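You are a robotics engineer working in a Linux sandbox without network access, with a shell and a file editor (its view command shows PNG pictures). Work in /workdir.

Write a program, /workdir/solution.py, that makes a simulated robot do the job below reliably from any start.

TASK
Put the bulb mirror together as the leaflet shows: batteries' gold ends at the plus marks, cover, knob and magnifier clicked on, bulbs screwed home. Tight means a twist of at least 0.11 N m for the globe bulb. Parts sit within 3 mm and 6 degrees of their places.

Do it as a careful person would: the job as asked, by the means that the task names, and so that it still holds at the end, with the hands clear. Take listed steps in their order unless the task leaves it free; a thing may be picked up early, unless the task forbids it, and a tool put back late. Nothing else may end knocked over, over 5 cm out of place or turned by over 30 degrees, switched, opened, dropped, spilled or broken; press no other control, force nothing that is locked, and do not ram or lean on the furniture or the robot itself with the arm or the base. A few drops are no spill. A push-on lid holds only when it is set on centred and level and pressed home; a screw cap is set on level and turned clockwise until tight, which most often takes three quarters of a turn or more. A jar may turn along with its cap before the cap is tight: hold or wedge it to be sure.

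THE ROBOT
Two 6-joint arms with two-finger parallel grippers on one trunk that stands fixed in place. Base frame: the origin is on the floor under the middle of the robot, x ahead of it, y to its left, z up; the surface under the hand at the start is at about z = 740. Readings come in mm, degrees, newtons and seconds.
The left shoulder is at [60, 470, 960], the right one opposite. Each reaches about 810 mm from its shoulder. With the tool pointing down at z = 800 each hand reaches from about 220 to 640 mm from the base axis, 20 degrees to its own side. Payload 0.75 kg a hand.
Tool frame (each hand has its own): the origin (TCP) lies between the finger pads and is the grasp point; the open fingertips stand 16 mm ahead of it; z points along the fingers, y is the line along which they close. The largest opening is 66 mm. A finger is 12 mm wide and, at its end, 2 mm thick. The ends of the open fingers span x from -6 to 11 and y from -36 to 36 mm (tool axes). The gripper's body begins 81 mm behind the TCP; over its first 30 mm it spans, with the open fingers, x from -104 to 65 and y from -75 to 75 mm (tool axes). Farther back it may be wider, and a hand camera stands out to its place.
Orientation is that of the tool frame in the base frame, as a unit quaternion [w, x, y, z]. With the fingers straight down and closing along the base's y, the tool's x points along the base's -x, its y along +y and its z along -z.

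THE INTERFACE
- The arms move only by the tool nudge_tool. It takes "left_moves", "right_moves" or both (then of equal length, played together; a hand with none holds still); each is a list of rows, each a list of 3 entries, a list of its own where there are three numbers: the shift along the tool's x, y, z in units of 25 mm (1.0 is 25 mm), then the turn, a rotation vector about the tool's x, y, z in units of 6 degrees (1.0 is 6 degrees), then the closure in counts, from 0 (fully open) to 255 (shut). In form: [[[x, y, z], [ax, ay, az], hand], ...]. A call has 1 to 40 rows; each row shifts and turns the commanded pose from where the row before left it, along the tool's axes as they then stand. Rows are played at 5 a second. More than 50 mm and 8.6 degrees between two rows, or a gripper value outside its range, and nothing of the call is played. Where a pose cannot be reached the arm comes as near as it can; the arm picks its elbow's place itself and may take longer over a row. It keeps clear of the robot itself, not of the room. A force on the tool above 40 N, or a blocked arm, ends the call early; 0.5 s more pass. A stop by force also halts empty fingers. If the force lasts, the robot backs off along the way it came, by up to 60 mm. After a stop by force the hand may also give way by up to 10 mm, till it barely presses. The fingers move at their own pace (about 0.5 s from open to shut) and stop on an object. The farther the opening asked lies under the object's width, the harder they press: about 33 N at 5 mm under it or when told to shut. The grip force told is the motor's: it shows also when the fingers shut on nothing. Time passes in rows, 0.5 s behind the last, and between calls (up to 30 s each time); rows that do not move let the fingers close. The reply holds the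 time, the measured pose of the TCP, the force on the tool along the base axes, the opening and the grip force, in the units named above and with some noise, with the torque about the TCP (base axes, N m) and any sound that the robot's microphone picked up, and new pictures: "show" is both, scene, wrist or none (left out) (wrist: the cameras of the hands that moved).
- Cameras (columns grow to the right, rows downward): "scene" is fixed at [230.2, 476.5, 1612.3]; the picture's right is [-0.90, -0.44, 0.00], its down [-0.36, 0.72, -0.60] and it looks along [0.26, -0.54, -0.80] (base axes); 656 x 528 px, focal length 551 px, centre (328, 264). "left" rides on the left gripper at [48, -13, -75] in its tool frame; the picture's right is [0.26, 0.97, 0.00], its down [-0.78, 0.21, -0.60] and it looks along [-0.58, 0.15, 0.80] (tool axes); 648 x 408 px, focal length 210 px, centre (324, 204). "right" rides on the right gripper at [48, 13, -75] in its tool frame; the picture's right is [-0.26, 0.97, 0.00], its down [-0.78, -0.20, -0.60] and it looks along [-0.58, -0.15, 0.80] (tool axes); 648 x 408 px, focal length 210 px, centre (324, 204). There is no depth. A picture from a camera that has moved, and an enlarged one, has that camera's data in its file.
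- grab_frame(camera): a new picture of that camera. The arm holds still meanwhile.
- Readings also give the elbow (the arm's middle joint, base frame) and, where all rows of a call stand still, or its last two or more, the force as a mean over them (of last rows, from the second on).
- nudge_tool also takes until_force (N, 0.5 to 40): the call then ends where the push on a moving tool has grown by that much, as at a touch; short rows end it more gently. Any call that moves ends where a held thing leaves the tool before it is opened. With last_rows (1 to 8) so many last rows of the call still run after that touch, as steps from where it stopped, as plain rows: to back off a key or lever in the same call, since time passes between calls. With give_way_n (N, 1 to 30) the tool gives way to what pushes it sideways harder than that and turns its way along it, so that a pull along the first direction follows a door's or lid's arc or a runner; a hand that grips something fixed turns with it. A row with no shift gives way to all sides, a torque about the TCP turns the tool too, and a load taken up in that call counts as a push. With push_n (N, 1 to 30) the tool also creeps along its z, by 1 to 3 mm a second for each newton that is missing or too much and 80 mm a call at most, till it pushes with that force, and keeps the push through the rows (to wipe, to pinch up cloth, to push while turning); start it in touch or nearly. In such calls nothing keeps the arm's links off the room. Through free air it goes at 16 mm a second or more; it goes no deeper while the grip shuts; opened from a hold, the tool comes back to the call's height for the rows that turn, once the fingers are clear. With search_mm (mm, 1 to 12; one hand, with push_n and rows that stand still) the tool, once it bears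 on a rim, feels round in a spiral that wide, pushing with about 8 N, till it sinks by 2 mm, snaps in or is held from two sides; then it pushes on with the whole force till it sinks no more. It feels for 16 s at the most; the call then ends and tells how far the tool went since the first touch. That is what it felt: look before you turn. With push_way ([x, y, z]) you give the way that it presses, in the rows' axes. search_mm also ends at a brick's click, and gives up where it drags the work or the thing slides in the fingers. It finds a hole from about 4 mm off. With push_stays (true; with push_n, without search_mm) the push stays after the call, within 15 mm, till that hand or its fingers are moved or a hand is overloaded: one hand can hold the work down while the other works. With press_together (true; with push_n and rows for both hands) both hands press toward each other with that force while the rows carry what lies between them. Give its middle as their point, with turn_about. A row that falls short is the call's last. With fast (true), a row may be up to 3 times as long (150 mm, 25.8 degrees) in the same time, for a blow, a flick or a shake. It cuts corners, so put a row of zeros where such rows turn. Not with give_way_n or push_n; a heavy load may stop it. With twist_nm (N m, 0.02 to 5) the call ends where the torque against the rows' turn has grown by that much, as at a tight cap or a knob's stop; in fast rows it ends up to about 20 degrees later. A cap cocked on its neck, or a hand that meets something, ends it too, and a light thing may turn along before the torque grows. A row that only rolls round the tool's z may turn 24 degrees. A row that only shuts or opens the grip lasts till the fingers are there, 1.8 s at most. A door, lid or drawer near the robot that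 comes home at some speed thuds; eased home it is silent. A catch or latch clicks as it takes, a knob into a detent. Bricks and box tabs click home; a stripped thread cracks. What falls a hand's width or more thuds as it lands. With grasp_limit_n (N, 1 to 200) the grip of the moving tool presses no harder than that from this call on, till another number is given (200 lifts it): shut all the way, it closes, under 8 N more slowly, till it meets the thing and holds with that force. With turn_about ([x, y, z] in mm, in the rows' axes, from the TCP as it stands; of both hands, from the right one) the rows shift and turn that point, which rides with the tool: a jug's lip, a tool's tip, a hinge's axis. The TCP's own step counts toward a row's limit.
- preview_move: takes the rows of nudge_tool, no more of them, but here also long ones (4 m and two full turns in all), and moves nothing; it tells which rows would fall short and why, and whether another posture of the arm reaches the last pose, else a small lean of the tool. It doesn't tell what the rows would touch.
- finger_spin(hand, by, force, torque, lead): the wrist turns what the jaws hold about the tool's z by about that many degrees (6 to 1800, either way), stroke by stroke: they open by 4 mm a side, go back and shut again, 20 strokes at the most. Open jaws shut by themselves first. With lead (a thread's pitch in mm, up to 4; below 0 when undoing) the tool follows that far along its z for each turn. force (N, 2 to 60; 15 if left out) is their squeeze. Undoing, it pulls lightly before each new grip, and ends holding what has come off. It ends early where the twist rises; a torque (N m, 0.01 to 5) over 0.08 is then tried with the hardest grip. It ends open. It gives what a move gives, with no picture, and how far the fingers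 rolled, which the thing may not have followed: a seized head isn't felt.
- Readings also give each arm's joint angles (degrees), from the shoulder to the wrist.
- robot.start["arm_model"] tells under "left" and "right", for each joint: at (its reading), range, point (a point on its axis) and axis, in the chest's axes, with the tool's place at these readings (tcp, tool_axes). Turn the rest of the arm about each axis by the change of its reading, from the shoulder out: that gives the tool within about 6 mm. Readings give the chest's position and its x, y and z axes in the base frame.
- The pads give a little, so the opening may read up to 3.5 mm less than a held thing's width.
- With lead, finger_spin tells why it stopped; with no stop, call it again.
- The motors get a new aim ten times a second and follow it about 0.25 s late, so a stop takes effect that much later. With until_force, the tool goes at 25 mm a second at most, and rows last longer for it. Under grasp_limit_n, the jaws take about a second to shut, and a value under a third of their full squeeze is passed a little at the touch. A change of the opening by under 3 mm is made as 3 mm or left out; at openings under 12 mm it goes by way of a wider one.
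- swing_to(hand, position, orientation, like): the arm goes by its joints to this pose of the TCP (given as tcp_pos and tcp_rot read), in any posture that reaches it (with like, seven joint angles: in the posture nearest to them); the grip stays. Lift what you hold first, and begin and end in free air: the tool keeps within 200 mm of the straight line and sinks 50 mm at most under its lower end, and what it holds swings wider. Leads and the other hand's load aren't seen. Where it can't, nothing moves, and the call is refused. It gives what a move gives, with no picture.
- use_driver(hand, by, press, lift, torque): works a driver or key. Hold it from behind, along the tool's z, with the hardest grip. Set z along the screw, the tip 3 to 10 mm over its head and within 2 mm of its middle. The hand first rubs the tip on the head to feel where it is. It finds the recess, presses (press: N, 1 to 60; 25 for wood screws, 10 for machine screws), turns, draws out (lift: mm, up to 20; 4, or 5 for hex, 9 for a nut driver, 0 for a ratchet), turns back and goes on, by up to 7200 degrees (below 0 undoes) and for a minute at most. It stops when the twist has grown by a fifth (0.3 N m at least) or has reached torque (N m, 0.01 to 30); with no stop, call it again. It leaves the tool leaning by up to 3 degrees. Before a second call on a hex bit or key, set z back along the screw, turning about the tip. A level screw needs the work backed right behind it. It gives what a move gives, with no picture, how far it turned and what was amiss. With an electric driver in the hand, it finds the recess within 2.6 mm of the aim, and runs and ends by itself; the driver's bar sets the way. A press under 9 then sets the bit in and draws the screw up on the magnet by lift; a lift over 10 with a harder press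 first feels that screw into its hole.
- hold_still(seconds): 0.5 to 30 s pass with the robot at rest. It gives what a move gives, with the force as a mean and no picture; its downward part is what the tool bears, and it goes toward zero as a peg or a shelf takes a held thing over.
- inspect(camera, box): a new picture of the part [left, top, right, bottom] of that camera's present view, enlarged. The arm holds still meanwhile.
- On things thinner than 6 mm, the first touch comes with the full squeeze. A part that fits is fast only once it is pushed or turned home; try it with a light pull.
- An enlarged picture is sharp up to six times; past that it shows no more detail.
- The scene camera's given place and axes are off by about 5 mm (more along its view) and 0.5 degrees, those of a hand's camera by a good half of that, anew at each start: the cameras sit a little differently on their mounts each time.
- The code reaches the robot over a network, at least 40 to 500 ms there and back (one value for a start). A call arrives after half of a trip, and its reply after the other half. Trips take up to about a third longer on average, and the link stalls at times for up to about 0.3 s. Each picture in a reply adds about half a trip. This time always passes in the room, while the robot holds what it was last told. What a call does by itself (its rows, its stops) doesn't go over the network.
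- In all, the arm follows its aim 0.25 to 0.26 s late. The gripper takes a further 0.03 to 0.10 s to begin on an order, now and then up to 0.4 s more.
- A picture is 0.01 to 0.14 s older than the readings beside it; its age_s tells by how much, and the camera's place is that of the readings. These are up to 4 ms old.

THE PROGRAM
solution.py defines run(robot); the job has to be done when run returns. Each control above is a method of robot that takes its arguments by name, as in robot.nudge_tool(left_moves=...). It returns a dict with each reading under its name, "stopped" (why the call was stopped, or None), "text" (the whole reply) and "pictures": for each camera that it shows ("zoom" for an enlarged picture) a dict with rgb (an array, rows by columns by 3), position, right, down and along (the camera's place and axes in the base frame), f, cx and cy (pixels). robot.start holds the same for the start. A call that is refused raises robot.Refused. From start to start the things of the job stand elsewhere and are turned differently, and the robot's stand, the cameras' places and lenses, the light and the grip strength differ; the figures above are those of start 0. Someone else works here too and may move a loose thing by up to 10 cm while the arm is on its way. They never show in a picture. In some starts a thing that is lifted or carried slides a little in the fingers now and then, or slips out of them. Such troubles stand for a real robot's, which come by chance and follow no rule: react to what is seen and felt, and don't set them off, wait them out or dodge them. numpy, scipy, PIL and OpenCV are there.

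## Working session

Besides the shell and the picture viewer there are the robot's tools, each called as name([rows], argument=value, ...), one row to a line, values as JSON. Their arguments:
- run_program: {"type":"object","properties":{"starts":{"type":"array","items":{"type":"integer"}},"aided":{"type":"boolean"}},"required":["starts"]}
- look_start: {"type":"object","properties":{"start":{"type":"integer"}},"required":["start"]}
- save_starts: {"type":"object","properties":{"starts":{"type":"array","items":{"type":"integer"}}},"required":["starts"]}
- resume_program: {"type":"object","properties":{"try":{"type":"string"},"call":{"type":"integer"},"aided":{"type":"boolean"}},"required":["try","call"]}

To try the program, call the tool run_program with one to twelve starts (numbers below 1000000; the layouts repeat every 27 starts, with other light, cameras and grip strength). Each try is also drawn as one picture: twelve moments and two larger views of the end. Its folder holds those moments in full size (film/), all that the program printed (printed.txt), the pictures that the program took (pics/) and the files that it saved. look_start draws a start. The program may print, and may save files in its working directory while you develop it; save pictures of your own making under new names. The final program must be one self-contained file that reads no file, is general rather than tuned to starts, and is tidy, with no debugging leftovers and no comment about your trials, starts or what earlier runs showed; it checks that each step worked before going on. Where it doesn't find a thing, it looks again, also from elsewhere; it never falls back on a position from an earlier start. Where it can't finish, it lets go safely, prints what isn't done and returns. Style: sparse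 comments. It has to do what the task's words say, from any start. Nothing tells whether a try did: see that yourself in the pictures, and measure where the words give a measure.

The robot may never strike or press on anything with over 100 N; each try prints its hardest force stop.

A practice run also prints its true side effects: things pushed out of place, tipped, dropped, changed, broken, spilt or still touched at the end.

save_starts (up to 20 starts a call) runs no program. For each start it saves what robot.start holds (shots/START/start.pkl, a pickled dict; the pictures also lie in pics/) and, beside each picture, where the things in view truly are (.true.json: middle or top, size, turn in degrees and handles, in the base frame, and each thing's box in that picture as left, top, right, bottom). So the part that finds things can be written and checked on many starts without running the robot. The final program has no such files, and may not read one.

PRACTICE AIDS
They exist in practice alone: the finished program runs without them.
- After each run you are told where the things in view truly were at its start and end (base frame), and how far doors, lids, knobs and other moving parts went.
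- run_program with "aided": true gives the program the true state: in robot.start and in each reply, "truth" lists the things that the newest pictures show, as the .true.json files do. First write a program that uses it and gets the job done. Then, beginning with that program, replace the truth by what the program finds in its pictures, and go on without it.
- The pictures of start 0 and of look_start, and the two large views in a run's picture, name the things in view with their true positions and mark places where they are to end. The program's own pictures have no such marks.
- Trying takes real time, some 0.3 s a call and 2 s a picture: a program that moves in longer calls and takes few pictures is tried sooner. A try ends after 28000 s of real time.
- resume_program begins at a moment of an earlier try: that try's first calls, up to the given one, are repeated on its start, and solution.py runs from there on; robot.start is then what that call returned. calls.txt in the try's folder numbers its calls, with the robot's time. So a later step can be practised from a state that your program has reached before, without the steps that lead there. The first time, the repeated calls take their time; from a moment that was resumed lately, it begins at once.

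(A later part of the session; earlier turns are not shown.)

```bash
cd /workdir && cat src/g_plan.py
```

```text
# ---------------------------------------------------------------- planning

DOWN = np.diag([-1.0, 1, -1])
FINGERTIP = np.array([2.9, 0, 16.7])
LOOSE_FIT = 9.0  # a bulb stands this much higher before it is screwed in
HOPELESS = 99.0
Pull = namedtuple("Pull", "arm tools end")


def holds(kind, leans, flip=0):
    """The part's poses in the tool's frame, with the tool leaning about its closing line."""
    leans = np.asarray(leans, float)
    places = np.tile(kind.contact, leans.shape + (1,))
    if kind is not BULB:
        tip = FINGERTIP[2] - kind.contact[2] - 4 * abs(np.sin(np.radians(leans)))
        places[..., 2] = FINGERTIP[2] - tip / np.cos(np.radians(leans))
    return pose((about(EZ, flip) @ DOWN @ about(EY, leans)).swapaxes(-1, -2), places)


ROUND = pose(about(EZ, np.arange(0, 360, 10)))
# The poses of a part that look alike, and the ways to hold it.
TWINS = {BATTERY: pose(about(EX, [0, -8, 8, -16, 16])), COVER: ROUND[::18], KNOB: ROUND, MAGNIFIER: ROUND, BULB: ROUND}
HOLDS = {BATTERY: np.vstack([holds(BATTERY, range(-40, 41, 5), flip) for flip in (0, 180)]),
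         COVER: holds(COVER, range(-44, 45, 4)), KNOB: holds(KNOB, range(-44, 13, 4)),
         MAGNIFIER: holds(MAGNIFIER, range(-44, 13, 4)),
         BULB: np.vstack([holds(BULB, range(-124, 125, 8 if skew else 4)) @ pose(about(EX, skew))
                          for skew in (0, -18, 18, -36, 36, -50, 50)])}


def gape(kind):
    return min(kind.width + 17, OPENING)


def leanings(bearings, tilts):
    """Ways down that lean toward each of these bearings by each of these angles."""
    return (about(EZ, bearings)[:, None] @ about(EY, -tilts) @ -EZ).reshape(-1, 3)


def effort(arm, frames, relief, hand):
    """How awkward each tool pose is: stretched, leaning or close to things."""
    q = arm.joints_for(frames)
    room = np.minimum(leeway(q), leeway(arm.joints_for(shift(0, 0, 40) @ frames)) + 4)
    tilt = angle(frames[..., :3, 2], -EZ)
    cost = 2 * ramp(room, 12, 0) ** 2 + 2.5 * ramp(q[..., 2], 120, 163) ** 2 + (tilt / 45) ** 2 + (q[..., 5] / 300) ** 2
    cost += 2 * ramp(-arm.sign * q[..., 0], 66, 80)  # the arm comes close to the trunk
    usable = room > 0
    cost = np.where(usable, cost, HOPELESS)
    if usable.any():
        close, near, wide = relief.depths(frames[usable], hand, relief.close, relief.near, relief.wide)
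        cost[usable] += 8 * ramp(close, -1, 5) + 1.5 * ramp(near, -2, 4) + 0.7 * ramp(wide, -2, 8)
        cost[usable] += HOPELESS * (close > 6)
    return cost


def best_grasps(arm, kind, frame, ways, relief, opening, shunned=(), most_bank=0.5):
    """For each way of holding a part at this pose, the least effort and its tool pose."""
    frames = frame @ TWINS[kind][:, None] @ inv(ways)
    bank = abs(frames[..., 2, 1])
    usable = (bank < most_bank) & (frames[..., 2, 2] < -0.4)
    cost = np.full(bank.shape, HOPELESS)
    if usable.any():
        hand = hand_skin(opening, (opening + kind.width) / 2, kind.width + 2)
        cost[usable] = effort(arm, frames[usable], relief, hand) + (bank[usable] / 0.3) ** 2
    cost += 5 * ramp(abs(ways[:, 1, 2]), 0.62, 0.76)  # a finger comes close to a bulb's neck
    for grasp in shunned:
        cost += 2 * ramp(np.einsum("...ij,ij", frames[..., :3, :3], grasp[:3, :3]), 2.5, 3)
    twin, each = cost.argmin(0), np.arange(len(ways))
    return cost[twin, each], frames[twin, each]


def slide(places, pins, pulls, steps=16):
    """The mirror's way, as x, y and turn, when it is pulled by a pin at these offsets from its middle."""
    way = [places]
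    for _ in range(steps):
        turn = np.degrees(np.cross(pins, pulls / steps)[:, 2] / (127 ** 2 + (pins ** 2).sum(1)))
        turned = np.einsum("nij,nj->ni", about(EZ, turn), pins)
        way.append(way[-1] + pulls / steps + pins - turned + np.outer(turn, EZ))
        pins = turned
    return np.stack(way, 1)


def mirror_poses(places):
    return pose(about(EZ, places[..., 2]), places * [1, 1, 0] + MIRROR_TOP * EZ)


class Planner:
    def __init__(self, bench):
        self.bench, self.rig = bench, bench.rig

    def entry(self, seat):
        return shift(0, 0, LOOSE_FIT * (seat.kind is BULB)) @ self.rig.mirror @ seat.pose

    def fitting(self, arm, seat, ways, relief):
        cost, frames = best_grasps(arm, seat.kind, self.entry(seat), ways, relief, seat.kind.width + 10)
        if seat.kind is BULB:  # the camera has to see the cap, and the socket from above
            cost = cost + 20 * ramp(-ways[:, 0, 2], 0.42, 0.25) + 4 * ramp(-ways[:, 2, 2], 0.72, 0.45)
        return cost, frames

    def free_spots(self, kind, relief, count=80):
        """Poses in which a part could be laid on the bare table."""
        places = CHANCE.uniform([self.bench.edge, -640, TABLE], [620, 500, TABLE], (20000, 3))
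        turns = about(EZ, CHANCE.uniform(0, 360, len(places))) @ about(EY, (LYING + 3) * (kind is BULB))
        spots = pose(turns, places + kind.rest * EZ)
        points = apply(spots, kind.hull[::len(kind.hull) // 36])
        room = self.clearance(relief)[Relief.under(points)].min(1)
        safe = (room > 12) & (points[..., 0].min(1) > self.bench.edge + (40 if kind is BULB else 12))
        stretch = self.stretch(places)
        handy = np.exp(-np.maximum(stretch.max(0) - 560, 0) / 45) + 0.01 * ramp(stretch.min(0), 560, 450)
        odds = safe * ramp(room, 8, 30) * handy
        return CHANCE.choice(spots, count, p=odds / odds.sum())

    @staticmethod
    def clearance(relief):
        return FINE * cv2.distanceTransform((relief.close < TABLE + 2).astype("u1"), cv2.DIST_L2, 5)

    def stretch(self, points):
        return np.array([norm((points - arm.shoulder)[..., :2], axis=-1) for arm in self.rig.arms])

    def nearer_arm(self, place):
        return self.rig.arms[self.stretch(place).argmin()]

    def relays(self, seat, relief):
        """Spots on the table, the effort of reaching each by arm and hold, and the effort from there to the seat."""
        kind, spots = seat.kind, self.free_spots(seat.kind, relief)
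        reach = {arm: np.array([best_grasps(arm, kind, spot, HOLDS[kind], relief, gape(kind), most_bank=0.2)[0]
                                for spot in spots]) for arm in self.rig.arms}
        onward = [(reach[arm] + self.fitting(arm, seat, HOLDS[kind], relief)[0]).min(1) for arm in reach]
        return spots, reach, np.min(onward, axis=0) + 1.5

    def pickup(self, seat, parts, arms, relay_above=6):
        """The least effort for filling this seat, with its arm, part and grasp. The part may be laid down between."""
        kind, relief = seat.kind, self.bench.relief(but=[part for part in parts if self.bench.on_mirror(part.place)])
        onward = {arm: self.fitting(arm, seat, HOLDS[kind], relief)[0] for arm in arms}
        later = [self.entry(other)[:3, 3] for step in self.bench.steps if seat not in step
                 for other in step if other.kind is kind and not other.filled]
        grasps = []
        for part in parts:
            around = self.bench.relief(but=[part])
            for arm in arms:
                cost, frames = best_grasps(arm, kind, upright(part), HOLDS[kind], around, gape(kind), part.tried)
                cost -= 6 * self.bench.on_mirror(part.place)  # it is in the way there
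                if later:  # better left for the other row
                    here, there = norm(part.place - [self.entry(seat)[:3, 3], np.mean(later, axis=0)], axis=1)
                    cost += 3 * ramp(here - there, -100, 200)
                grasps.append((part, arm, cost, frames))
        if min((cost + onward[arm]).min() for _, arm, cost, _ in grasps) > relay_above:
            _, reach, rest = self.relays(seat, relief)
            onward = {arm: np.minimum(onward[arm], (reach[arm] + rest[:, None]).min(0)) for arm in arms}
        part, arm, cost, frames = min(grasps, key=lambda entry: (entry[2] + onward[entry[1]]).min())
        cost = cost + onward[arm]
        return cost.min(), arm, part, frames[cost.argmin()]

    def over_rims(self, part, grasp):
        """The grasp, made a little shallower on a bulb where the closing fingertips would catch on something low."""
        relief, points = self.bench.relief(but=[part]), hand_skin(gape(part.kind), part.kind.width + 8, part.kind.width)
        depth = relief.depths(grasp[None], points[points[:, 2] > 10], relief.near)[0][0]
        return shift(0, 0, np.clip(depth + 2, 0, 3.5) * (part.kind is BULB)) @ grasp

    def stroke(self, part):
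        """The arm, and the tool's first and last pose, for rolling a bulb that is hard to grip to a better place."""
        relief, arm = self.bench.relief(but=[part]), self.nearer_arm(part.place)

        def grip_cost(frame):
            return best_grasps(arm, BULB, frame, HOLDS[BULB], relief, gape(BULB), part.tried)[0].min()

        present, best, choice = grip_cost(part.pose), HOPELESS, None
        lean = angle(part.pose[:3, 2], EZ)
        if lean < 30 or present < (7.5 if lean < LYING + 8 else 25):  # one with its cap on a rim may roll anywhere
            return None
        ways = leanings(heading(part.place - arm.shoulder) + np.arange(-45, 46, 6), np.arange(0, 66, 4))
        turns = np.vstack([arm.pointing(part.place, ways, roll)[:, :3, :3] for roll in range(-160, 161, 12)])
        apex = apply(part.pose, -62 * EZ)
        for degrees in (-35, 35):
            after = pose(about(EZ, degrees), apex) @ shift(-apex) @ part.pose
            later = grip_cost(after)
            if later > present - 2 or relief.depths(after[None], BULB.hull[::7], relief.close)[0][0] > 8:
                continue
            for run_up, height in ((19, 10), (14, 13), (11, 15), (8, 16)):
                along = np.outer([-run_up, run_up + 3], unit(after[:3, 3] - part.place))
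                tips = part.place + along + np.outer([height, 16], EZ)
                frames = pose(turns[:, None], tips) @ shift(-FINGERTIP)
                cost = effort(arm, frames, relief, hand_skin(0)).max(1) + later + (19 - run_up) / 3
                if cost.min() < best:
                    best, choice = cost.min(), (arm, frames[cost.argmin()])
        return choice

    def laying(self, arm, seat=None):
        """Where to lay the held part down: the effort, with all that follows till it is seated, and the tool pose."""
        kind, relief = arm.load.kind, self.bench.relief()
        spots, _, rest = self.relays(seat, relief) if seat else (self.free_spots(kind, relief), None, 0)
        costs, frames = zip(*[best_grasps(arm, kind, spot, arm.load.pose[None], relief, gape(kind)) for spot in spots])
        costs = np.ravel(costs) + np.minimum(rest, 50)
        return costs.min(), frames[costs.argmin()][0]

    def screwing(self, seat):
        """The arm and the way of the tool's z for turning a bulb, or None."""
        centre, relief, choices = self.entry(seat)[:3, 3] - 4 * EZ, self.bench.relief(but=[seat]), []
        for arm in self.rig.arms:
            ways = leanings(heading(centre - arm.shoulder) + np.array([0, -25, 25]), np.arange(0, 29, 2))
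            frames = np.stack([arm.pointing(centre, ways, roll) for roll in range(-120, 121, 30)]) @ shift(0, 0, -8)
            cost = effort(arm, frames, relief, hand_skin(46)).max(0) + (angle(ways, -EZ) / 14) ** 2
            choices.append((cost.min(), arm, ways[cost.argmin()]))
        cost, arm, way = min(choices, key=lambda choice: choice[0])
        return (arm, way) if cost < HOPELESS else None

    def discomfort(self, places, step):
        """How far the open seats would be from the shoulders with the mirror at these places."""
        frames, total = mirror_poses(places), 0
        for seat in self.bench.seats:
            if not seat.done:
                points = apply(frames, seat.pose[None, :3, 3])[:, 0]
                cost = (np.maximum(self.stretch(points) - (565 if seat.kind is BULB else 530), 0) / 65) ** 2
                parts = np.array([part.place for part in self.bench.loose if part.kind is seat.kind])
                if seat.kind is not BULB and len(parts):
                    cost += 2.2 * ramp(self.stretch(parts), 600, 700).mean(1)[:, None]
                cost = cost.min(0)
                total += (1.0 if seat in step else 0.45) * (cost + 4 * np.maximum(cost - 1.7, 0))
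        return total

    def lane(self):
        """How far each place is from what the mirror must not touch."""
        return self.clearance(self.bench.relief(but=self.bench.loose, mirror=False))

    def pulls(self, place, count, clearance):
        """Random pulls at the free sockets that the arms can make. The mirror brushes nothing but loose parts."""
        sockets = [seat.pose[:3, 3] + BULB_TIP for seat in self.bench.seats if seat.kind is BULB and not seat.filled]
        mirror = mirror_poses(place)
        pins = apply(mirror, CHANCE.choice(sockets, count)) + KNOB.rest * EZ
        sides = (self.stretch(pins) + CHANCE.normal(0, 40, (2, count))).argmin(0)
        outward = (pins - np.array([arm.shoulder for arm in self.rig.arms])[sides]) * [1, 1, 0]
        leans = np.degrees(np.arcsin(ramp(norm(outward, axis=1) + CHANCE.uniform(0, 35, count), 555, 755)))
        spins = heading(outward) + CHANCE.uniform(-1, 1, count) * np.where(leans > 10, 30, 80)
        grasps = pose(about(EZ, spins), pins) @ inv(holds(KNOB, -np.minimum(leans, 52)))
        pulls = about(EZ, spins + CHANCE.uniform(-22, 22, count)) @ EY * CHANCE.uniform(-230, 230, (count, 1))
        ways = slide(np.tile(place, (count, 1)), (pins - mirror[:3, 3]) * [1, 1, 0], pulls)
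        frames = mirror_poses(ways)
        tools = frames @ (inv(mirror) @ grasps)[:, None]
        room = np.choose(sides, [leeway(arm.joints_for(tools[:, ::4])).min(1) for arm in self.rig.arms])
        rims = apply(frames, BODY_EDGE[0][::3])
        gaps, overhang = clearance[Relief.under(rims)].min(2), self.bench.edge - rims[..., 0].min(2)
        good = (room > 3) & (gaps >= np.clip(gaps[:, :1] - 2, 0, 12)).all(1)
        good &= abs((unit(pulls) * tools[:, -1, :3, 1]).sum(1)) > 0.92  # a socket slips out of a sideways pull
        good &= (overhang <= np.maximum(overhang[:, :1], 45)).all(1)
        good &= (ways[..., 0] >= min(place[0], self.bench.edge + 105)).all(1)
        cost = 0.9 + norm(pulls, axis=1) / 600 + (leans / 60) ** 2
        cost += 0.4 * ramp(overhang[:, -1], 10, 55) + 0.5 * ramp(gaps[:, -1], 20, 5)
        for part in self.bench.loose:
            marks = apply(part.pose, part.kind.hull[::len(part.kind.hull) // 12])
            apart = (abs(apply(inv(frames[good, ::2]), marks)[..., :2]) - [150, 118]).max(-1).min(-1)
            shove = np.minimum(apart[:, 0], 10) - apart.min(1)
            cost[good] += ramp(apart[:, -1], 40, 5) + np.maximum(shove / 10, 0) ** 2
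            good[good] = shove < 22
        return sides[good], tools[good], ways[good, -1], cost[good]

    def first_pulls(self, step):
        """Pulls that can be made now, best first: their cost, that with the discomfort after them, and the pull."""
        relief, table = self.bench.relief(), self.bench.relief(mirror=False)
        sides, tools, ends, costs = self.pulls(self.rig.state[Rig.MIRROR], 3000, self.lane())
        if not len(ends):
            return []
        points = hand_skin(gape(KNOB))
        clear = relief.depths(tools[:, 0], points, relief.near)[0] < 0
        clear &= (table.depths(tools[:, ::4], points, table.wide)[0] < -8).all(1)
        totals = costs + self.discomfort(ends, step)
        return [(costs[n], totals[n], Pull(self.rig.arms[sides[n]], tools[n], ends[n]))
                for n in np.argsort(totals) if clear[n]]

    def pull_into_reach(self, step):
        """The first of up to two pulls that bring the seats well into reach, if that is worth it."""
        best, choice = self.discomfort(self.rig.state[None, Rig.MIRROR], step)[0], None
        if best < 1.5 or not self.bench.wanted(BULB):
            return None
        ranked, clearance = self.first_pulls(step), self.lane()
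        for cost, total, pull in ranked[:15] + ranked[15::max(1, len(ranked) // 25)]:
            _, _, further, more = self.pulls(pull.end, 300, clearance)
            total = min([total, *(cost + more + self.discomfort(further, step))]) + 0.03 * (total - ranked[0][1])
            if total < best:
                best, choice = total, pull
        return choice

    def pull_aside(self, step, seat, parts, present):
        """A pull after which this seat is clearly easier to fill than it is now."""
        ranked, place = self.first_pulls(step), self.rig.state[Rig.MIRROR].copy()
        best, choice = min(present, 40) - 3, None
        for cost, total, pull in ranked[:len(ranked) // 2:max(1, len(ranked) // 24)]:
            self.rig.state[Rig.MIRROR] = pull.end
            total = self.pickup(seat, parts, self.rig.arms, 9)[0] + 0.7 * cost + 0.3 * total
            if total < best:
                best, choice = total, pull
        self.rig.state[Rig.MIRROR] = place
        return choice

    def lookout(self, arm):
        """The pose from which the hand's camera would show most of what is not yet well seen, and that gain."""
        view, count = self.rig.blank_view(arm), 150
        places = CHANCE.uniform([300, -100, 940], [500, 480, 1040], (count, 3)) * [1, arm.sign, 1]
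        frames = arm.pointing(places, unit(CHANCE.normal(0, 0.15, (count, 3)) - EZ), CHANCE.uniform(-120, 120, count))
        frames = frames[leeway(arm.joints_for(frames)) > 3]
        cells, known = GROUND[::4, ::4], self.bench.sharpness[::4, ::4]
        weight = np.where(WORKPLACE[::4, ::4], 1, 0.3) * (self.stretch(cells).min(0) < 800) * (cells[..., 0] > 280)
        gains = []
        for frame in frames:
            view.frame = frame @ arm.mount
            sharper = np.maximum(np.minimum(Bench.sharpness_in(view, cells), 0.45) - known, 0)
            gains.append(np.average(sharper, weights=weight) / 0.45)
        return max(gains), frames[np.argmax(gains)]


def upright(part):
    return part.pose if part.kind is BULB else pose(swing(part.pose[:3, 2], EZ) @ part.pose[:3, :3], part.place)
```

```bash
cd /workdir && cat src/f_bench.py src/c_parts.py
```

```text
# ---------------------------------------------------------------- what lies where

FINE = CELL / 2


def disc(mm, cell=CELL):
    return cv2.getStructuringElement(cv2.MORPH_ELLIPSE, (2 * round(mm / cell) + 1,) * 2)


def opened(mask, mm):
    """The mask without what is thinner than a disc of this radius."""
    return cv2.morphologyEx(mask.astype("u1"), cv2.MORPH_OPEN, disc(mm))


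def filled(mask, mm):
    """The mask without holes, and without gaps narrower than a disc of this radius."""
    mask = cv2.morphologyEx(mask, cv2.MORPH_CLOSE, disc(mm))
    contours = cv2.findContours(mask, cv2.RETR_EXTERNAL, cv2.CHAIN_APPROX_NONE)[0]
    return cv2.drawContours(mask, contours, -1, 1, cv2.FILLED)


def rectangle(points):
    """The corners of the smallest rectangle round all but a few stray points."""
    turns = about(EZ, np.arange(90))
    spans = np.percentile(points @ turns, [1, 99], axis=1)
    best = np.diff(spans, axis=0)[0, :, :2].prod(1).argmin()
    x, y, _ = spans[:, best].T + [-1, 1]
    return (box(x, y, (0,))[[0, 1, 3, 2]] @ turns[best].T)[:, :2].astype("f4")


def fine_cells(points):
    return (points[..., :2] - GROUND[0, 0, :2]) / FINE + 0.5


class Relief:
    """The height of everything on the table, to keep the hands and their loads clear of it."""

    def __init__(self, solids, strange):
        slices = []
        for points in solids:
            levels = np.linspace(points[:, 2].min(), points[:, 2].max(), 7)
            slices += [(top, points[points[:, 2] >= low]) for low, top in zip(levels, levels[1:])]
        heights = np.full(2 * np.array(strange.shape), TABLE, "f4")
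        for top, points in sorted(slices, key=lambda entry: entry[0]):
            cv2.fillConvexPoly(heights, cv2.convexHull((16 * fine_cells(points)[:, ::-1]).astype("i4")), top, shift=4)
        self.close = np.maximum(heights, np.kron(strange, np.ones((2, 2), "f4")))
        self.close[-1], self.close[:, [0, -1]] = 2000, 2000
        self.near, self.wide = (cv2.dilate(self.close, disc(mm, FINE)) for mm in (5, 14))

    @staticmethod
    def under(points):
        """The cells under these points."""
        cells = np.clip(fine_cells(points) + 0.5, 0, 2 * np.array(GROUND.shape[:2]) - 1).astype(int)
        return cells[..., 0], cells[..., 1]

    def depths(self, frames, points, *maps):
        """How far the lowest of these points would be under each map's surface, at each pose."""
        placed = apply(frames.astype("f4"), points)
        cells = self.under(placed)
        return [(heights[cells] - placed[..., 2]).max(-1) for heights in maps]


class Part:
    def __init__(self, kind, frame, blur=1.0):
        self.kind, self.pose, self.blur = kind, frame, blur
        self.tried = []  # tool poses that have failed with it

    @property
    def place(self):
        return self.pose[:3, 3]


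class Seat:
    """Where a part belongs, in the mirror's frame."""

    def __init__(self, name, kind, place):
        self.name, self.kind, self.pose = name, kind, shift(place)
        self.filled = self.clicked = self.done = False
        self.arm, self.tool, self.presses, self.misses = None, None, 0, 0


def leaflet_steps():
    def bulbs(side, sockets):
        return [Seat(f"{side} bulb {n + 1}", BULB, socket - BULB_TIP) for n, socket in enumerate(sockets)]

    return [[Seat(f"battery {n + 1}", BATTERY, bay + 10 * EZ) for n, bay in enumerate(BAYS)],
            [Seat("cover", COVER, np.mean(BAYS, axis=0) + COVER.rest * EZ)],
            [Seat("knob", KNOB, KNOB_PEG + (KNOB.rest + 0.5) * EZ)],
            [Seat("magnifier", MAGNIFIER, MAGNIFIER_PEG + (MAGNIFIER.rest + 1) * EZ)],
            bulbs("left", LEFT_SOCKETS), bulbs("right", RIGHT_SOCKETS)]


def tray_pieces(corners):
    """The floor and the rim of a tray with these corners and, if all of it was seen, its row of rings."""
    outer = np.column_stack([corners, np.full(4, TABLE + 12.5)])
    inner = outer + 5 * unit(outer.mean(0) - outer)
    pieces = [outer - 7.5 * EZ] + [np.vstack([outer[[k - 1, k]], inner[[k - 1, k]]]) for k in range(4)]
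    short, long = sorted(np.diff(outer[:3], axis=0), key=norm)
    if abs(norm(short) - 210) < 18 and abs(norm(long) - 260) < 18:
        middle = outer.mean(0) + 45 * unit(long) * np.sign(long[0])
        pieces += [middle + mm * unit(short) + circle(13, 6.5) for mm in (-65, 0, 65)]
    return pieces


class Bench:
    """What the pictures have shown of the table and the things on it."""

    def __init__(self, rig):
        self.rig, self.steps, self.loose, self.charted = rig, leaflet_steps(), [], False
        self.seats = sum(self.steps, [])
        self.bare, self.teal, self.sharpness = np.zeros((3,) + GROUND.shape[:2], "f4")
        self.trays, self.edge, self.strange = [], GROUND[0, 0, 0], np.full(GROUND.shape[:2], TABLE + 92, "f4")

    def wanted(self, kind):
        return sum(seat.kind is kind and not seat.filled for seat in self.seats)

    def fitted_pieces(self, but=()):
        return [apply(self.rig.mirror @ seat.pose, points) for seat in self.seats
                if seat.filled and seat not in but for points, _ in seat.kind.pieces]

    def loose_pieces(self, but=()):
        return [apply(part.pose, points) for part in self.loose if part not in but for points, _ in part.kind.pieces]

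    def mirror_pieces(self, but=()):
        return [apply(self.rig.mirror, points) for points in MIRROR_PIECES] + self.fitted_pieces(but)

    def on_mirror(self, points, margin=0):
        return (abs(apply(inv(self.rig.mirror), points)[..., :2]) < np.add([150, 118], margin)).all(-1)

    def floor_under(self, place):
        if self.on_mirror(place):
            return MIRROR_TOP
        return TABLE + 5 * any(cv2.pointPolygonTest(tray, tuple(place[:2]), False) > 0 for tray in self.trays)

    def relief(self, but=(), mirror=True):
        solids = self.loose_pieces(but)
        for tray in self.trays:
            solids += tray_pieces(tray)
        return Relief(solids + (self.mirror_pieces(but) if mirror else []), self.strange)

    @staticmethod
    def sharpness_in(view, points):
        """Pixels to the mm with which a view shows the ground at these points."""
        rays = view.eye - points
        far = norm(rays, axis=-1)
        return view.sees(points) * min(view.f, 300) / far * (rays[..., 2] / far) ** 1.5

    def map_ground(self, view):
        """Notes where the table and the trays show."""
        pixels = view.project(GROUND + 3 * EZ)
        sharpness = self.sharpness_in(view, GROUND + 3 * EZ)
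        weight = sharpness ** 2 * (sharpness > 0.1)
        bare, teal = (view.read(view.layer(colour), pixels) for colour in ("ground", "tray"))
        self.bare = np.maximum(self.bare, np.maximum(bare * (weight > 0), self.on_mirror(GROUND, 10)))
        self.teal += weight * (2 * teal - bare)
        self.sharpness = np.maximum(self.sharpness, sharpness)
        count, labels = cv2.connectedComponents(filled(opened(self.teal > 0.01, 5), 10))
        patches = [GROUND[labels == n] for n in range(1, count)]
        self.trays = [rectangle(patch) for patch in patches if len(patch) * CELL ** 2 > 12000]

    def chart(self):
        """Finds the table's edge. Whatever large thing hides the table is strange, and taken as tall."""
        for part in self.loose:
            self.bare[norm((GROUND - part.place)[..., :2], axis=-1) < part.kind.width / 2 + 4] = 1
        covered = 1 - opened(self.bare > 0.6, 5)
        large = opened(covered, 40)
        if not self.charted:
            table = opened(1 - large, 45)
            self.edge = np.percentile(GROUND[table.argmax(0), 0, 0][table.any(0) & (abs(GROUND[0, :, 1]) < 450)], 30)
        strange = cv2.dilate(large * (GROUND[..., 0] > self.edge + 25).astype("u1"), disc(25)) * covered
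        strange = filled(cv2.morphologyEx(strange, cv2.MORPH_OPEN, np.ones_like(disc(15))), 35)
        inward = CELL * cv2.distanceTransform(strange, cv2.DIST_L2, 3)
        heights = strange * (TABLE + 92 + 2.6 * np.maximum(inward - 45, 0))
        self.strange = cv2.dilate(heights.astype("f4"), np.ones_like(disc(10)))
        self.charted = True

    @staticmethod
    def is_gone(part, view):
        return agreement(view, [(0.6 * part.kind.hull, view.layer("ground"), 1)], part.pose) > 0.5

    def observe(self, view, on_mirror=False):
        """Brings the map and the list of loose parts up to date from a view."""
        background = view.layer("ground")
        view.hide_all(self.fitted_pieces() if on_mirror else self.mirror_pieces())
        if on_mirror:
            colours = "navy", "gold", "cream", "amber", "salmon"
            background = 1 - np.maximum.reduce([view.layer(colour) for colour in colours])
        else:
            self.map_ground(view)
        self.loose = [part for part in self.loose if not self.is_gone(part, view)]
        earlier, kinds = list(self.loose), [kind for kind in KINDS if self.wanted(kind)]
        for kind, frame, score in find_parts(view, kinds, self.floor_under, background):
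            new = Part(kind, frame, 1 / (view.scale(frame[:3, 3]) * unit(view.eye - frame[:3, 3])[2] * score ** 2))
            old = min(earlier, key=lambda part: norm(part.place - new.place), default=None)
            apart = norm((old.place - new.place)[:2]) if old else np.inf
            if apart > 16 + 3 * max(new.blur, old.blur if old else 0):
                self.loose.append(new)
                continue
            earlier.remove(old)
            if new.blur < 1.3 * old.blur or (apart > 6 * new.blur and old.kind is kind):
                old.kind, old.pose, old.blur = kind, frame, new.blur
        self.loose.sort(key=lambda part: part.blur)
        self.loose = [part for n, part in enumerate(self.loose)
                      if sum(other.kind is part.kind for other in self.loose[:n]) <= self.wanted(part.kind)]
        if self.charted:
            self.chart()


# ---------------------------------------------------------------- the parts

class Kind:
    """A sort of part. Its origin is the point that the pads take, and its z is up once it is fitted.

    pieces: convex bodies with their colours; inside, around: marks for finding it on the table;
    rest: the origin's height over the surface; depth: where along the tool's z the pads take it.
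    """

    def __init__(self, name, count, pieces, inside, around, rest, width, depth, turns=(0,), face=None):
        self.name, self.count, self.pieces, self.inside, self.around = name, count, pieces, inside, around
        self.rest, self.width, self.turns, self.face = rest, width, turns, face
        self.contact = np.array([2.6, 0, depth])
        self.hull = np.vstack([points for points, _ in pieces])

    def outlines(self, view, frame):
        nearer = []
        placed = [(apply(frame, points), colour) for points, colour in self.pieces]
        for points, colour in sorted(placed, key=lambda piece: norm(piece[0].mean(0) - view.eye)):
            rim, ways = outline(view, points, max(2, 1.2 * view.scale(points[0])))
            shown = [all(cv2.pointPolygonTest(hull, tuple(pixel), True) < -1 for hull in nearer)
                     for pixel in view.project(rim)]
            nearer.append(cv2.convexHull(view.project(points).astype("f4")))
            if any(shown):
                yield rim[shown], ways[shown], (colour, "other", None)

    def edges(self, view, frame):
        if self.face is None:
            yield from self.outlines(view, frame)
            return
        yield flat_edge(frame, self.face, unit(self.face * [1, 1, 0]), (None, None, None))
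        face = cv2.convexHull(view.project(apply(frame, self.face)).astype("f4"))
        for rim, ways, style in self.outlines(view, frame):
            apart = [cv2.pointPolygonTest(face, tuple(pixel), True) < -3.5 for pixel in view.project(rim)]
            yield rim[apart], ways[apart], style

    def probes(self, view, frame):
        """Marks just inside and outside the part's outline, as it shows at this pose."""
        probes = []
        for rim, ways, (colour, _, _) in self.outlines(view, frame):
            for offsets, layer in (((-1.5, -4), view.layer(colour)), ((1.5, 4), 1 - view.layer(colour))):
                marks = np.vstack([beside(view, rim[::3], ways[::3], mm) for mm in offsets])
                probes.append((apply(inv(frame), marks), layer, len(marks) / 100))
        return probes

    def seek(self, view, guess, slack):
        return search(view, self.probes(view, guess), guess, slack, count=280, rounds=5)

    def fit(self, view, guess, slack, start=None):
        spans = [int(np.clip(round(mm * view.scale(guess[:3, 3])), 2, 12)) for mm in (2.4, 1.4, 0.9)]
        return Fit(view, self.edges, guess, slack, spans, start)


def ball(radius, lowest):
    heights = np.linspace(lowest, radius, 900)
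    a = np.arange(900) * math.pi * (3 - 5 ** 0.5)
    ring = np.sqrt(radius ** 2 - heights ** 2)
    return np.vstack([np.column_stack([ring * np.cos(a), ring * np.sin(a), heights]), circle(ring[0], lowest)])


ALONG_X = about(EY, 90).T
GLOBE, BULB_TIP = 19.0, np.array([0, 0, -42.0])
BATTERY = Kind("battery", 2,
               [(lathe((7, -25), (7, 8)) @ ALONG_X, "navy"), (lathe((7, 8), (7, 23.7)) @ ALONG_X, "gold")],
               [(box((-19, -13, -7, 0), (-2, 2), (0,)), "navy"), (box((13, 16, 19), (-2, 2), (0,)), "gold")],
               rounded(-34, 34, -16, 16, 6, spacing=8)[0], rest=7, width=12.8, depth=12, turns=range(0, 360, 15))
COVER = Kind("cover", 1, [(np.vstack([rounded(-63, 63, -14.5, 14.5, 4, z, 200)[0] for z in (-14, 7.5)]), "salmon")],
             [(rounded(-56, 56, -8, 8, 2, spacing=10)[0], "salmon")],
             rounded(-78, 78, -30, 30, 8, spacing=12)[0], rest=14, width=28.1, depth=9, turns=range(0, 180, 10))
KNOB = Kind("knob", 1, [(lathe((13.6, -10), (14, 4.5), (12.5, 6)), "amber")], [(lathe((4, 0), (9, 0)), "amber")],
            circle(24), rest=10, width=27, depth=11, face=circle(12.7, 6))
MAGNIFIER = Kind("magnifier", 1, [(lathe((27.5, -4), (28, 5), (27, 6)), "steel")],
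                 [(lathe((10, 0), (19, 0), (24, 0)), "steel")],
                 circle(39), rest=14, width=54.5, depth=10, face=circle(26, 6, 72))
BULB = Kind("bulb", 6, [(ball(GLOBE + 0.05, -15), "cream"), (lathe((11.7, -15), (10.1, -20), (7.7, -24.2)), "thing"),
                        (lathe((6.6, -24.2), (6.6, -38.2), (5.3, -40.6), (2.5, -42.4)), "steel")],
            [(lathe((7, 0), (14, 0)), "cream")], circle(33), rest=GLOBE, width=34.5, depth=10)
BARE_GLOBE = Kind("globe", 0, [(ball(GLOBE + 0.05, -GLOBE), "cream")], BULB.inside, BULB.around, GLOBE, 0, 0)
KINDS = (BATTERY, COVER, KNOB, MAGNIFIER, BULB)
LYING, RING_HEIGHT = 73.0, 42.0
CRESTS = -26.7 - 2.85 * np.arange(5)


def stem_score(view, frames):
    """How well a bulb's neck and cap, at each of these poses, cover what sticks out from its globe."""
    stem = 2 * view.layer("thing") - 1
    globe = apply(frames[0], 1.08 * BARE_GLOBE.hull)
    cv2.fillConvexPoly(stem, cv2.convexHull(view.project(globe).round().astype("i4")), 0)
    inside = np.vstack([circle(r, z, 6) for r, z in ((6, -21), (4, -27), (4, -32), (3, -38))])
    outside = np.vstack([circle(r, z, 8) for r, z in ((13, -29), (12, -37), (3, -48))])
    cover, spill = (view.read(stem * view.free, view.project(apply(frames, points))).mean(1)
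                    for points in (inside, outside))
    return cover - 0.6 * spill


def bulb_guess(view, guess, floor):
    """Fits the globe, then tries the bulb standing in a ring and lying every way."""
    slack = (0.01, 0.01, 0.01, 9, 9, 13)
    guess = pose(place=view.on_plane(view.project(guess[:3, 3]), floor + GLOBE + 9))
    globe = BARE_GLOBE.fit(view, guess, slack, BARE_GLOBE.seek(view, guess, slack))
    centre, doubt = globe.pose[:3, 3], globe.doubt()[2] + 2 + 2 / view.scale(guess[:3, 3]) ** 2
    turns = np.array([about(EZ, yaw) @ about(EY, lean) for yaw in range(0, 360, 6) for lean in (LYING, 88)])
    choices = []
    for height, leans in ((floor + GLOBE, turns), (floor + RING_HEIGHT, np.eye(3)[None])):
        frames = pose(leans, view.on_plane(view.project(centre), height))
        odd = 0.08 * (angle(leans[:, 2], EZ) > 80) + 0.12 * ((centre[2] - height) / doubt) ** 2
        score = stem_score(view, frames) - odd
        choices.append((score.max(), frames[score.argmax()]))
    return max(choices, key=lambda choice: choice[0])[1]


def cap_score(view, frame, turns):
    """How well a bulb's thread, neck and cap show, with the bulb turned by each of these."""
    frames = frame @ pose(turns)

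    def read(image, points):
        pixels = view.project(apply(frames, points.reshape(-1, 3)))
        return view.read(image, pixels).reshape(len(frames), *points.shape[:-1], -1)

    ring = 6.35 * about(EZ, heading(apply(inv(frame), view.eye)) + np.arange(-60, 61, 15)) @ EX
    light = np.log(view.image.mean(2) + 20)
    upper, lower = (read(light, ring + (CRESTS[:, None, None] + mm) * EZ)[..., 0] for mm in (0.55, -0.7))
    steps = np.tanh((upper - lower) / 0.15).mean(1)
    score = np.maximum(steps, -0.6 * steps).mean(1)
    for rim, ways, (colour, _, _) in BULB.outlines(view, frame):
        inner, outer = (read(view.image, apply(inv(frame), beside(view, rim[::2], ways[::2], mm)))
                        for mm in (-0.4, 0.4))
        score += {"cream": 0, "thing": 0.6, "steel": 0.8}[colour] * np.tanh(norm(inner - outer, axis=-1) / 35).mean(1)
    return score


def aim_cap(view, frame):
    """Turns a bulb about its globe till its cap lies on the one in the picture. Gives the pose and its score."""
    for span, step in ((18, 1.0), (1.5, 0.3)):
        turns = rot(box(*[np.arange(-span, span + 0.01, step)] * 2, (0,)))
        score = cap_score(view, frame, turns)
        frame = frame @ pose(turns[score.argmax()])
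    return frame, score.max()


def find_cap(view, frame):
    """Turns a lying bulb round if its cap shows clearly better on another side."""
    def turned(degrees):
        return pose(about(EZ, degrees) @ frame[:3, :3], frame[:3, 3])

    frames, scores = zip(*[aim_cap(view, turned(degrees)) for degrees in range(0, 360, 30)])
    if max(scores) < max(scores[0] + 0.4, 1.4):
        return frame
    return turned(heading(frames[np.argmax(scores)][:3, 2]) - heading(frame[:3, 2]))


def rest_slack(kind, frame):
    """How far a part that lies on a known surface may be off a guess."""
    if kind is BULB:
        return (2, 2, 0.01, 4, 4, 2) if frame[2, 2] > 0.9 else (8, 6, 0.01, 2, 4, 4)
    return 0.3, 0.3, 8 if len(kind.turns) > 1 else 0.01, 6, 6, 1.2


def perch_slack(kind):
    """The same for a part on the mirror, where it may lie on something."""
    slacks = {BATTERY: (0.3, 10, 6, 4, 4, 6), COVER: (6, 5, 4, 4, 4, 6), BULB: (10, 10, 0.01, 5, 5, 5)}
    return slacks.get(kind, (6, 6, 0.01, 4, 4, 5))


def find_parts(view, kinds, floor_under, background):
    """The loose parts in a view, as (kind, pose, score). Those found are left hidden in it."""
    found = []
    for _ in range(2):
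        choices, before = [], len(found)
        for kind in kinds:
            marks = [(points, view.layer(colour), 1 / len(kind.inside)) for points, colour in kind.inside]
            marks.append((kind.around, background, 0.8))
            for guess, _ in sweep(view, marks, TABLE + 3 + kind.rest, kind.turns)[:kind.count + 2]:
                place = guess[:3, 3]
                blurred = norm(place - view.eye) > 2.4 * view.f or angle(view.eye - place, EZ) > 58
                if blurred or agreement(view, marks, guess) < 0.58:
                    continue
                floor = floor_under(place)
                if kind is BULB:
                    guess = start = bulb_guess(view, guess, floor)
                else:
                    guess = pose(guess[:3, :3], view.on_plane(view.project(place), floor + kind.rest))
                    start = kind.seek(view, guess, rest_slack(kind, guess))
                fit = kind.fit(view, guess, rest_slack(kind, guess), start)
                choices.append((kind, fit, (BARE_GLOBE if kind is BULB else kind).probes(view, fit.pose)))
        while choices:
            scores = [0.75 * agreement(view, probes, fit.pose) + 0.25 * fit.share for _, fit, probes in choices]
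            kind, fit, _ = choices.pop(np.argmax(scores))
            if max(scores) > 0.55:
                found.append((kind, fit.pose, max(scores)))
                hide_part(view, kind, fit.pose)
        kinds = [BULB] if any(kind is BULB for kind, _, _ in found[before:]) else []
    return found


def hide_part(view, kind, frame, margin=2):
    for points, _ in kind.pieces:
        view.hide(apply(frame, points), margin)
```

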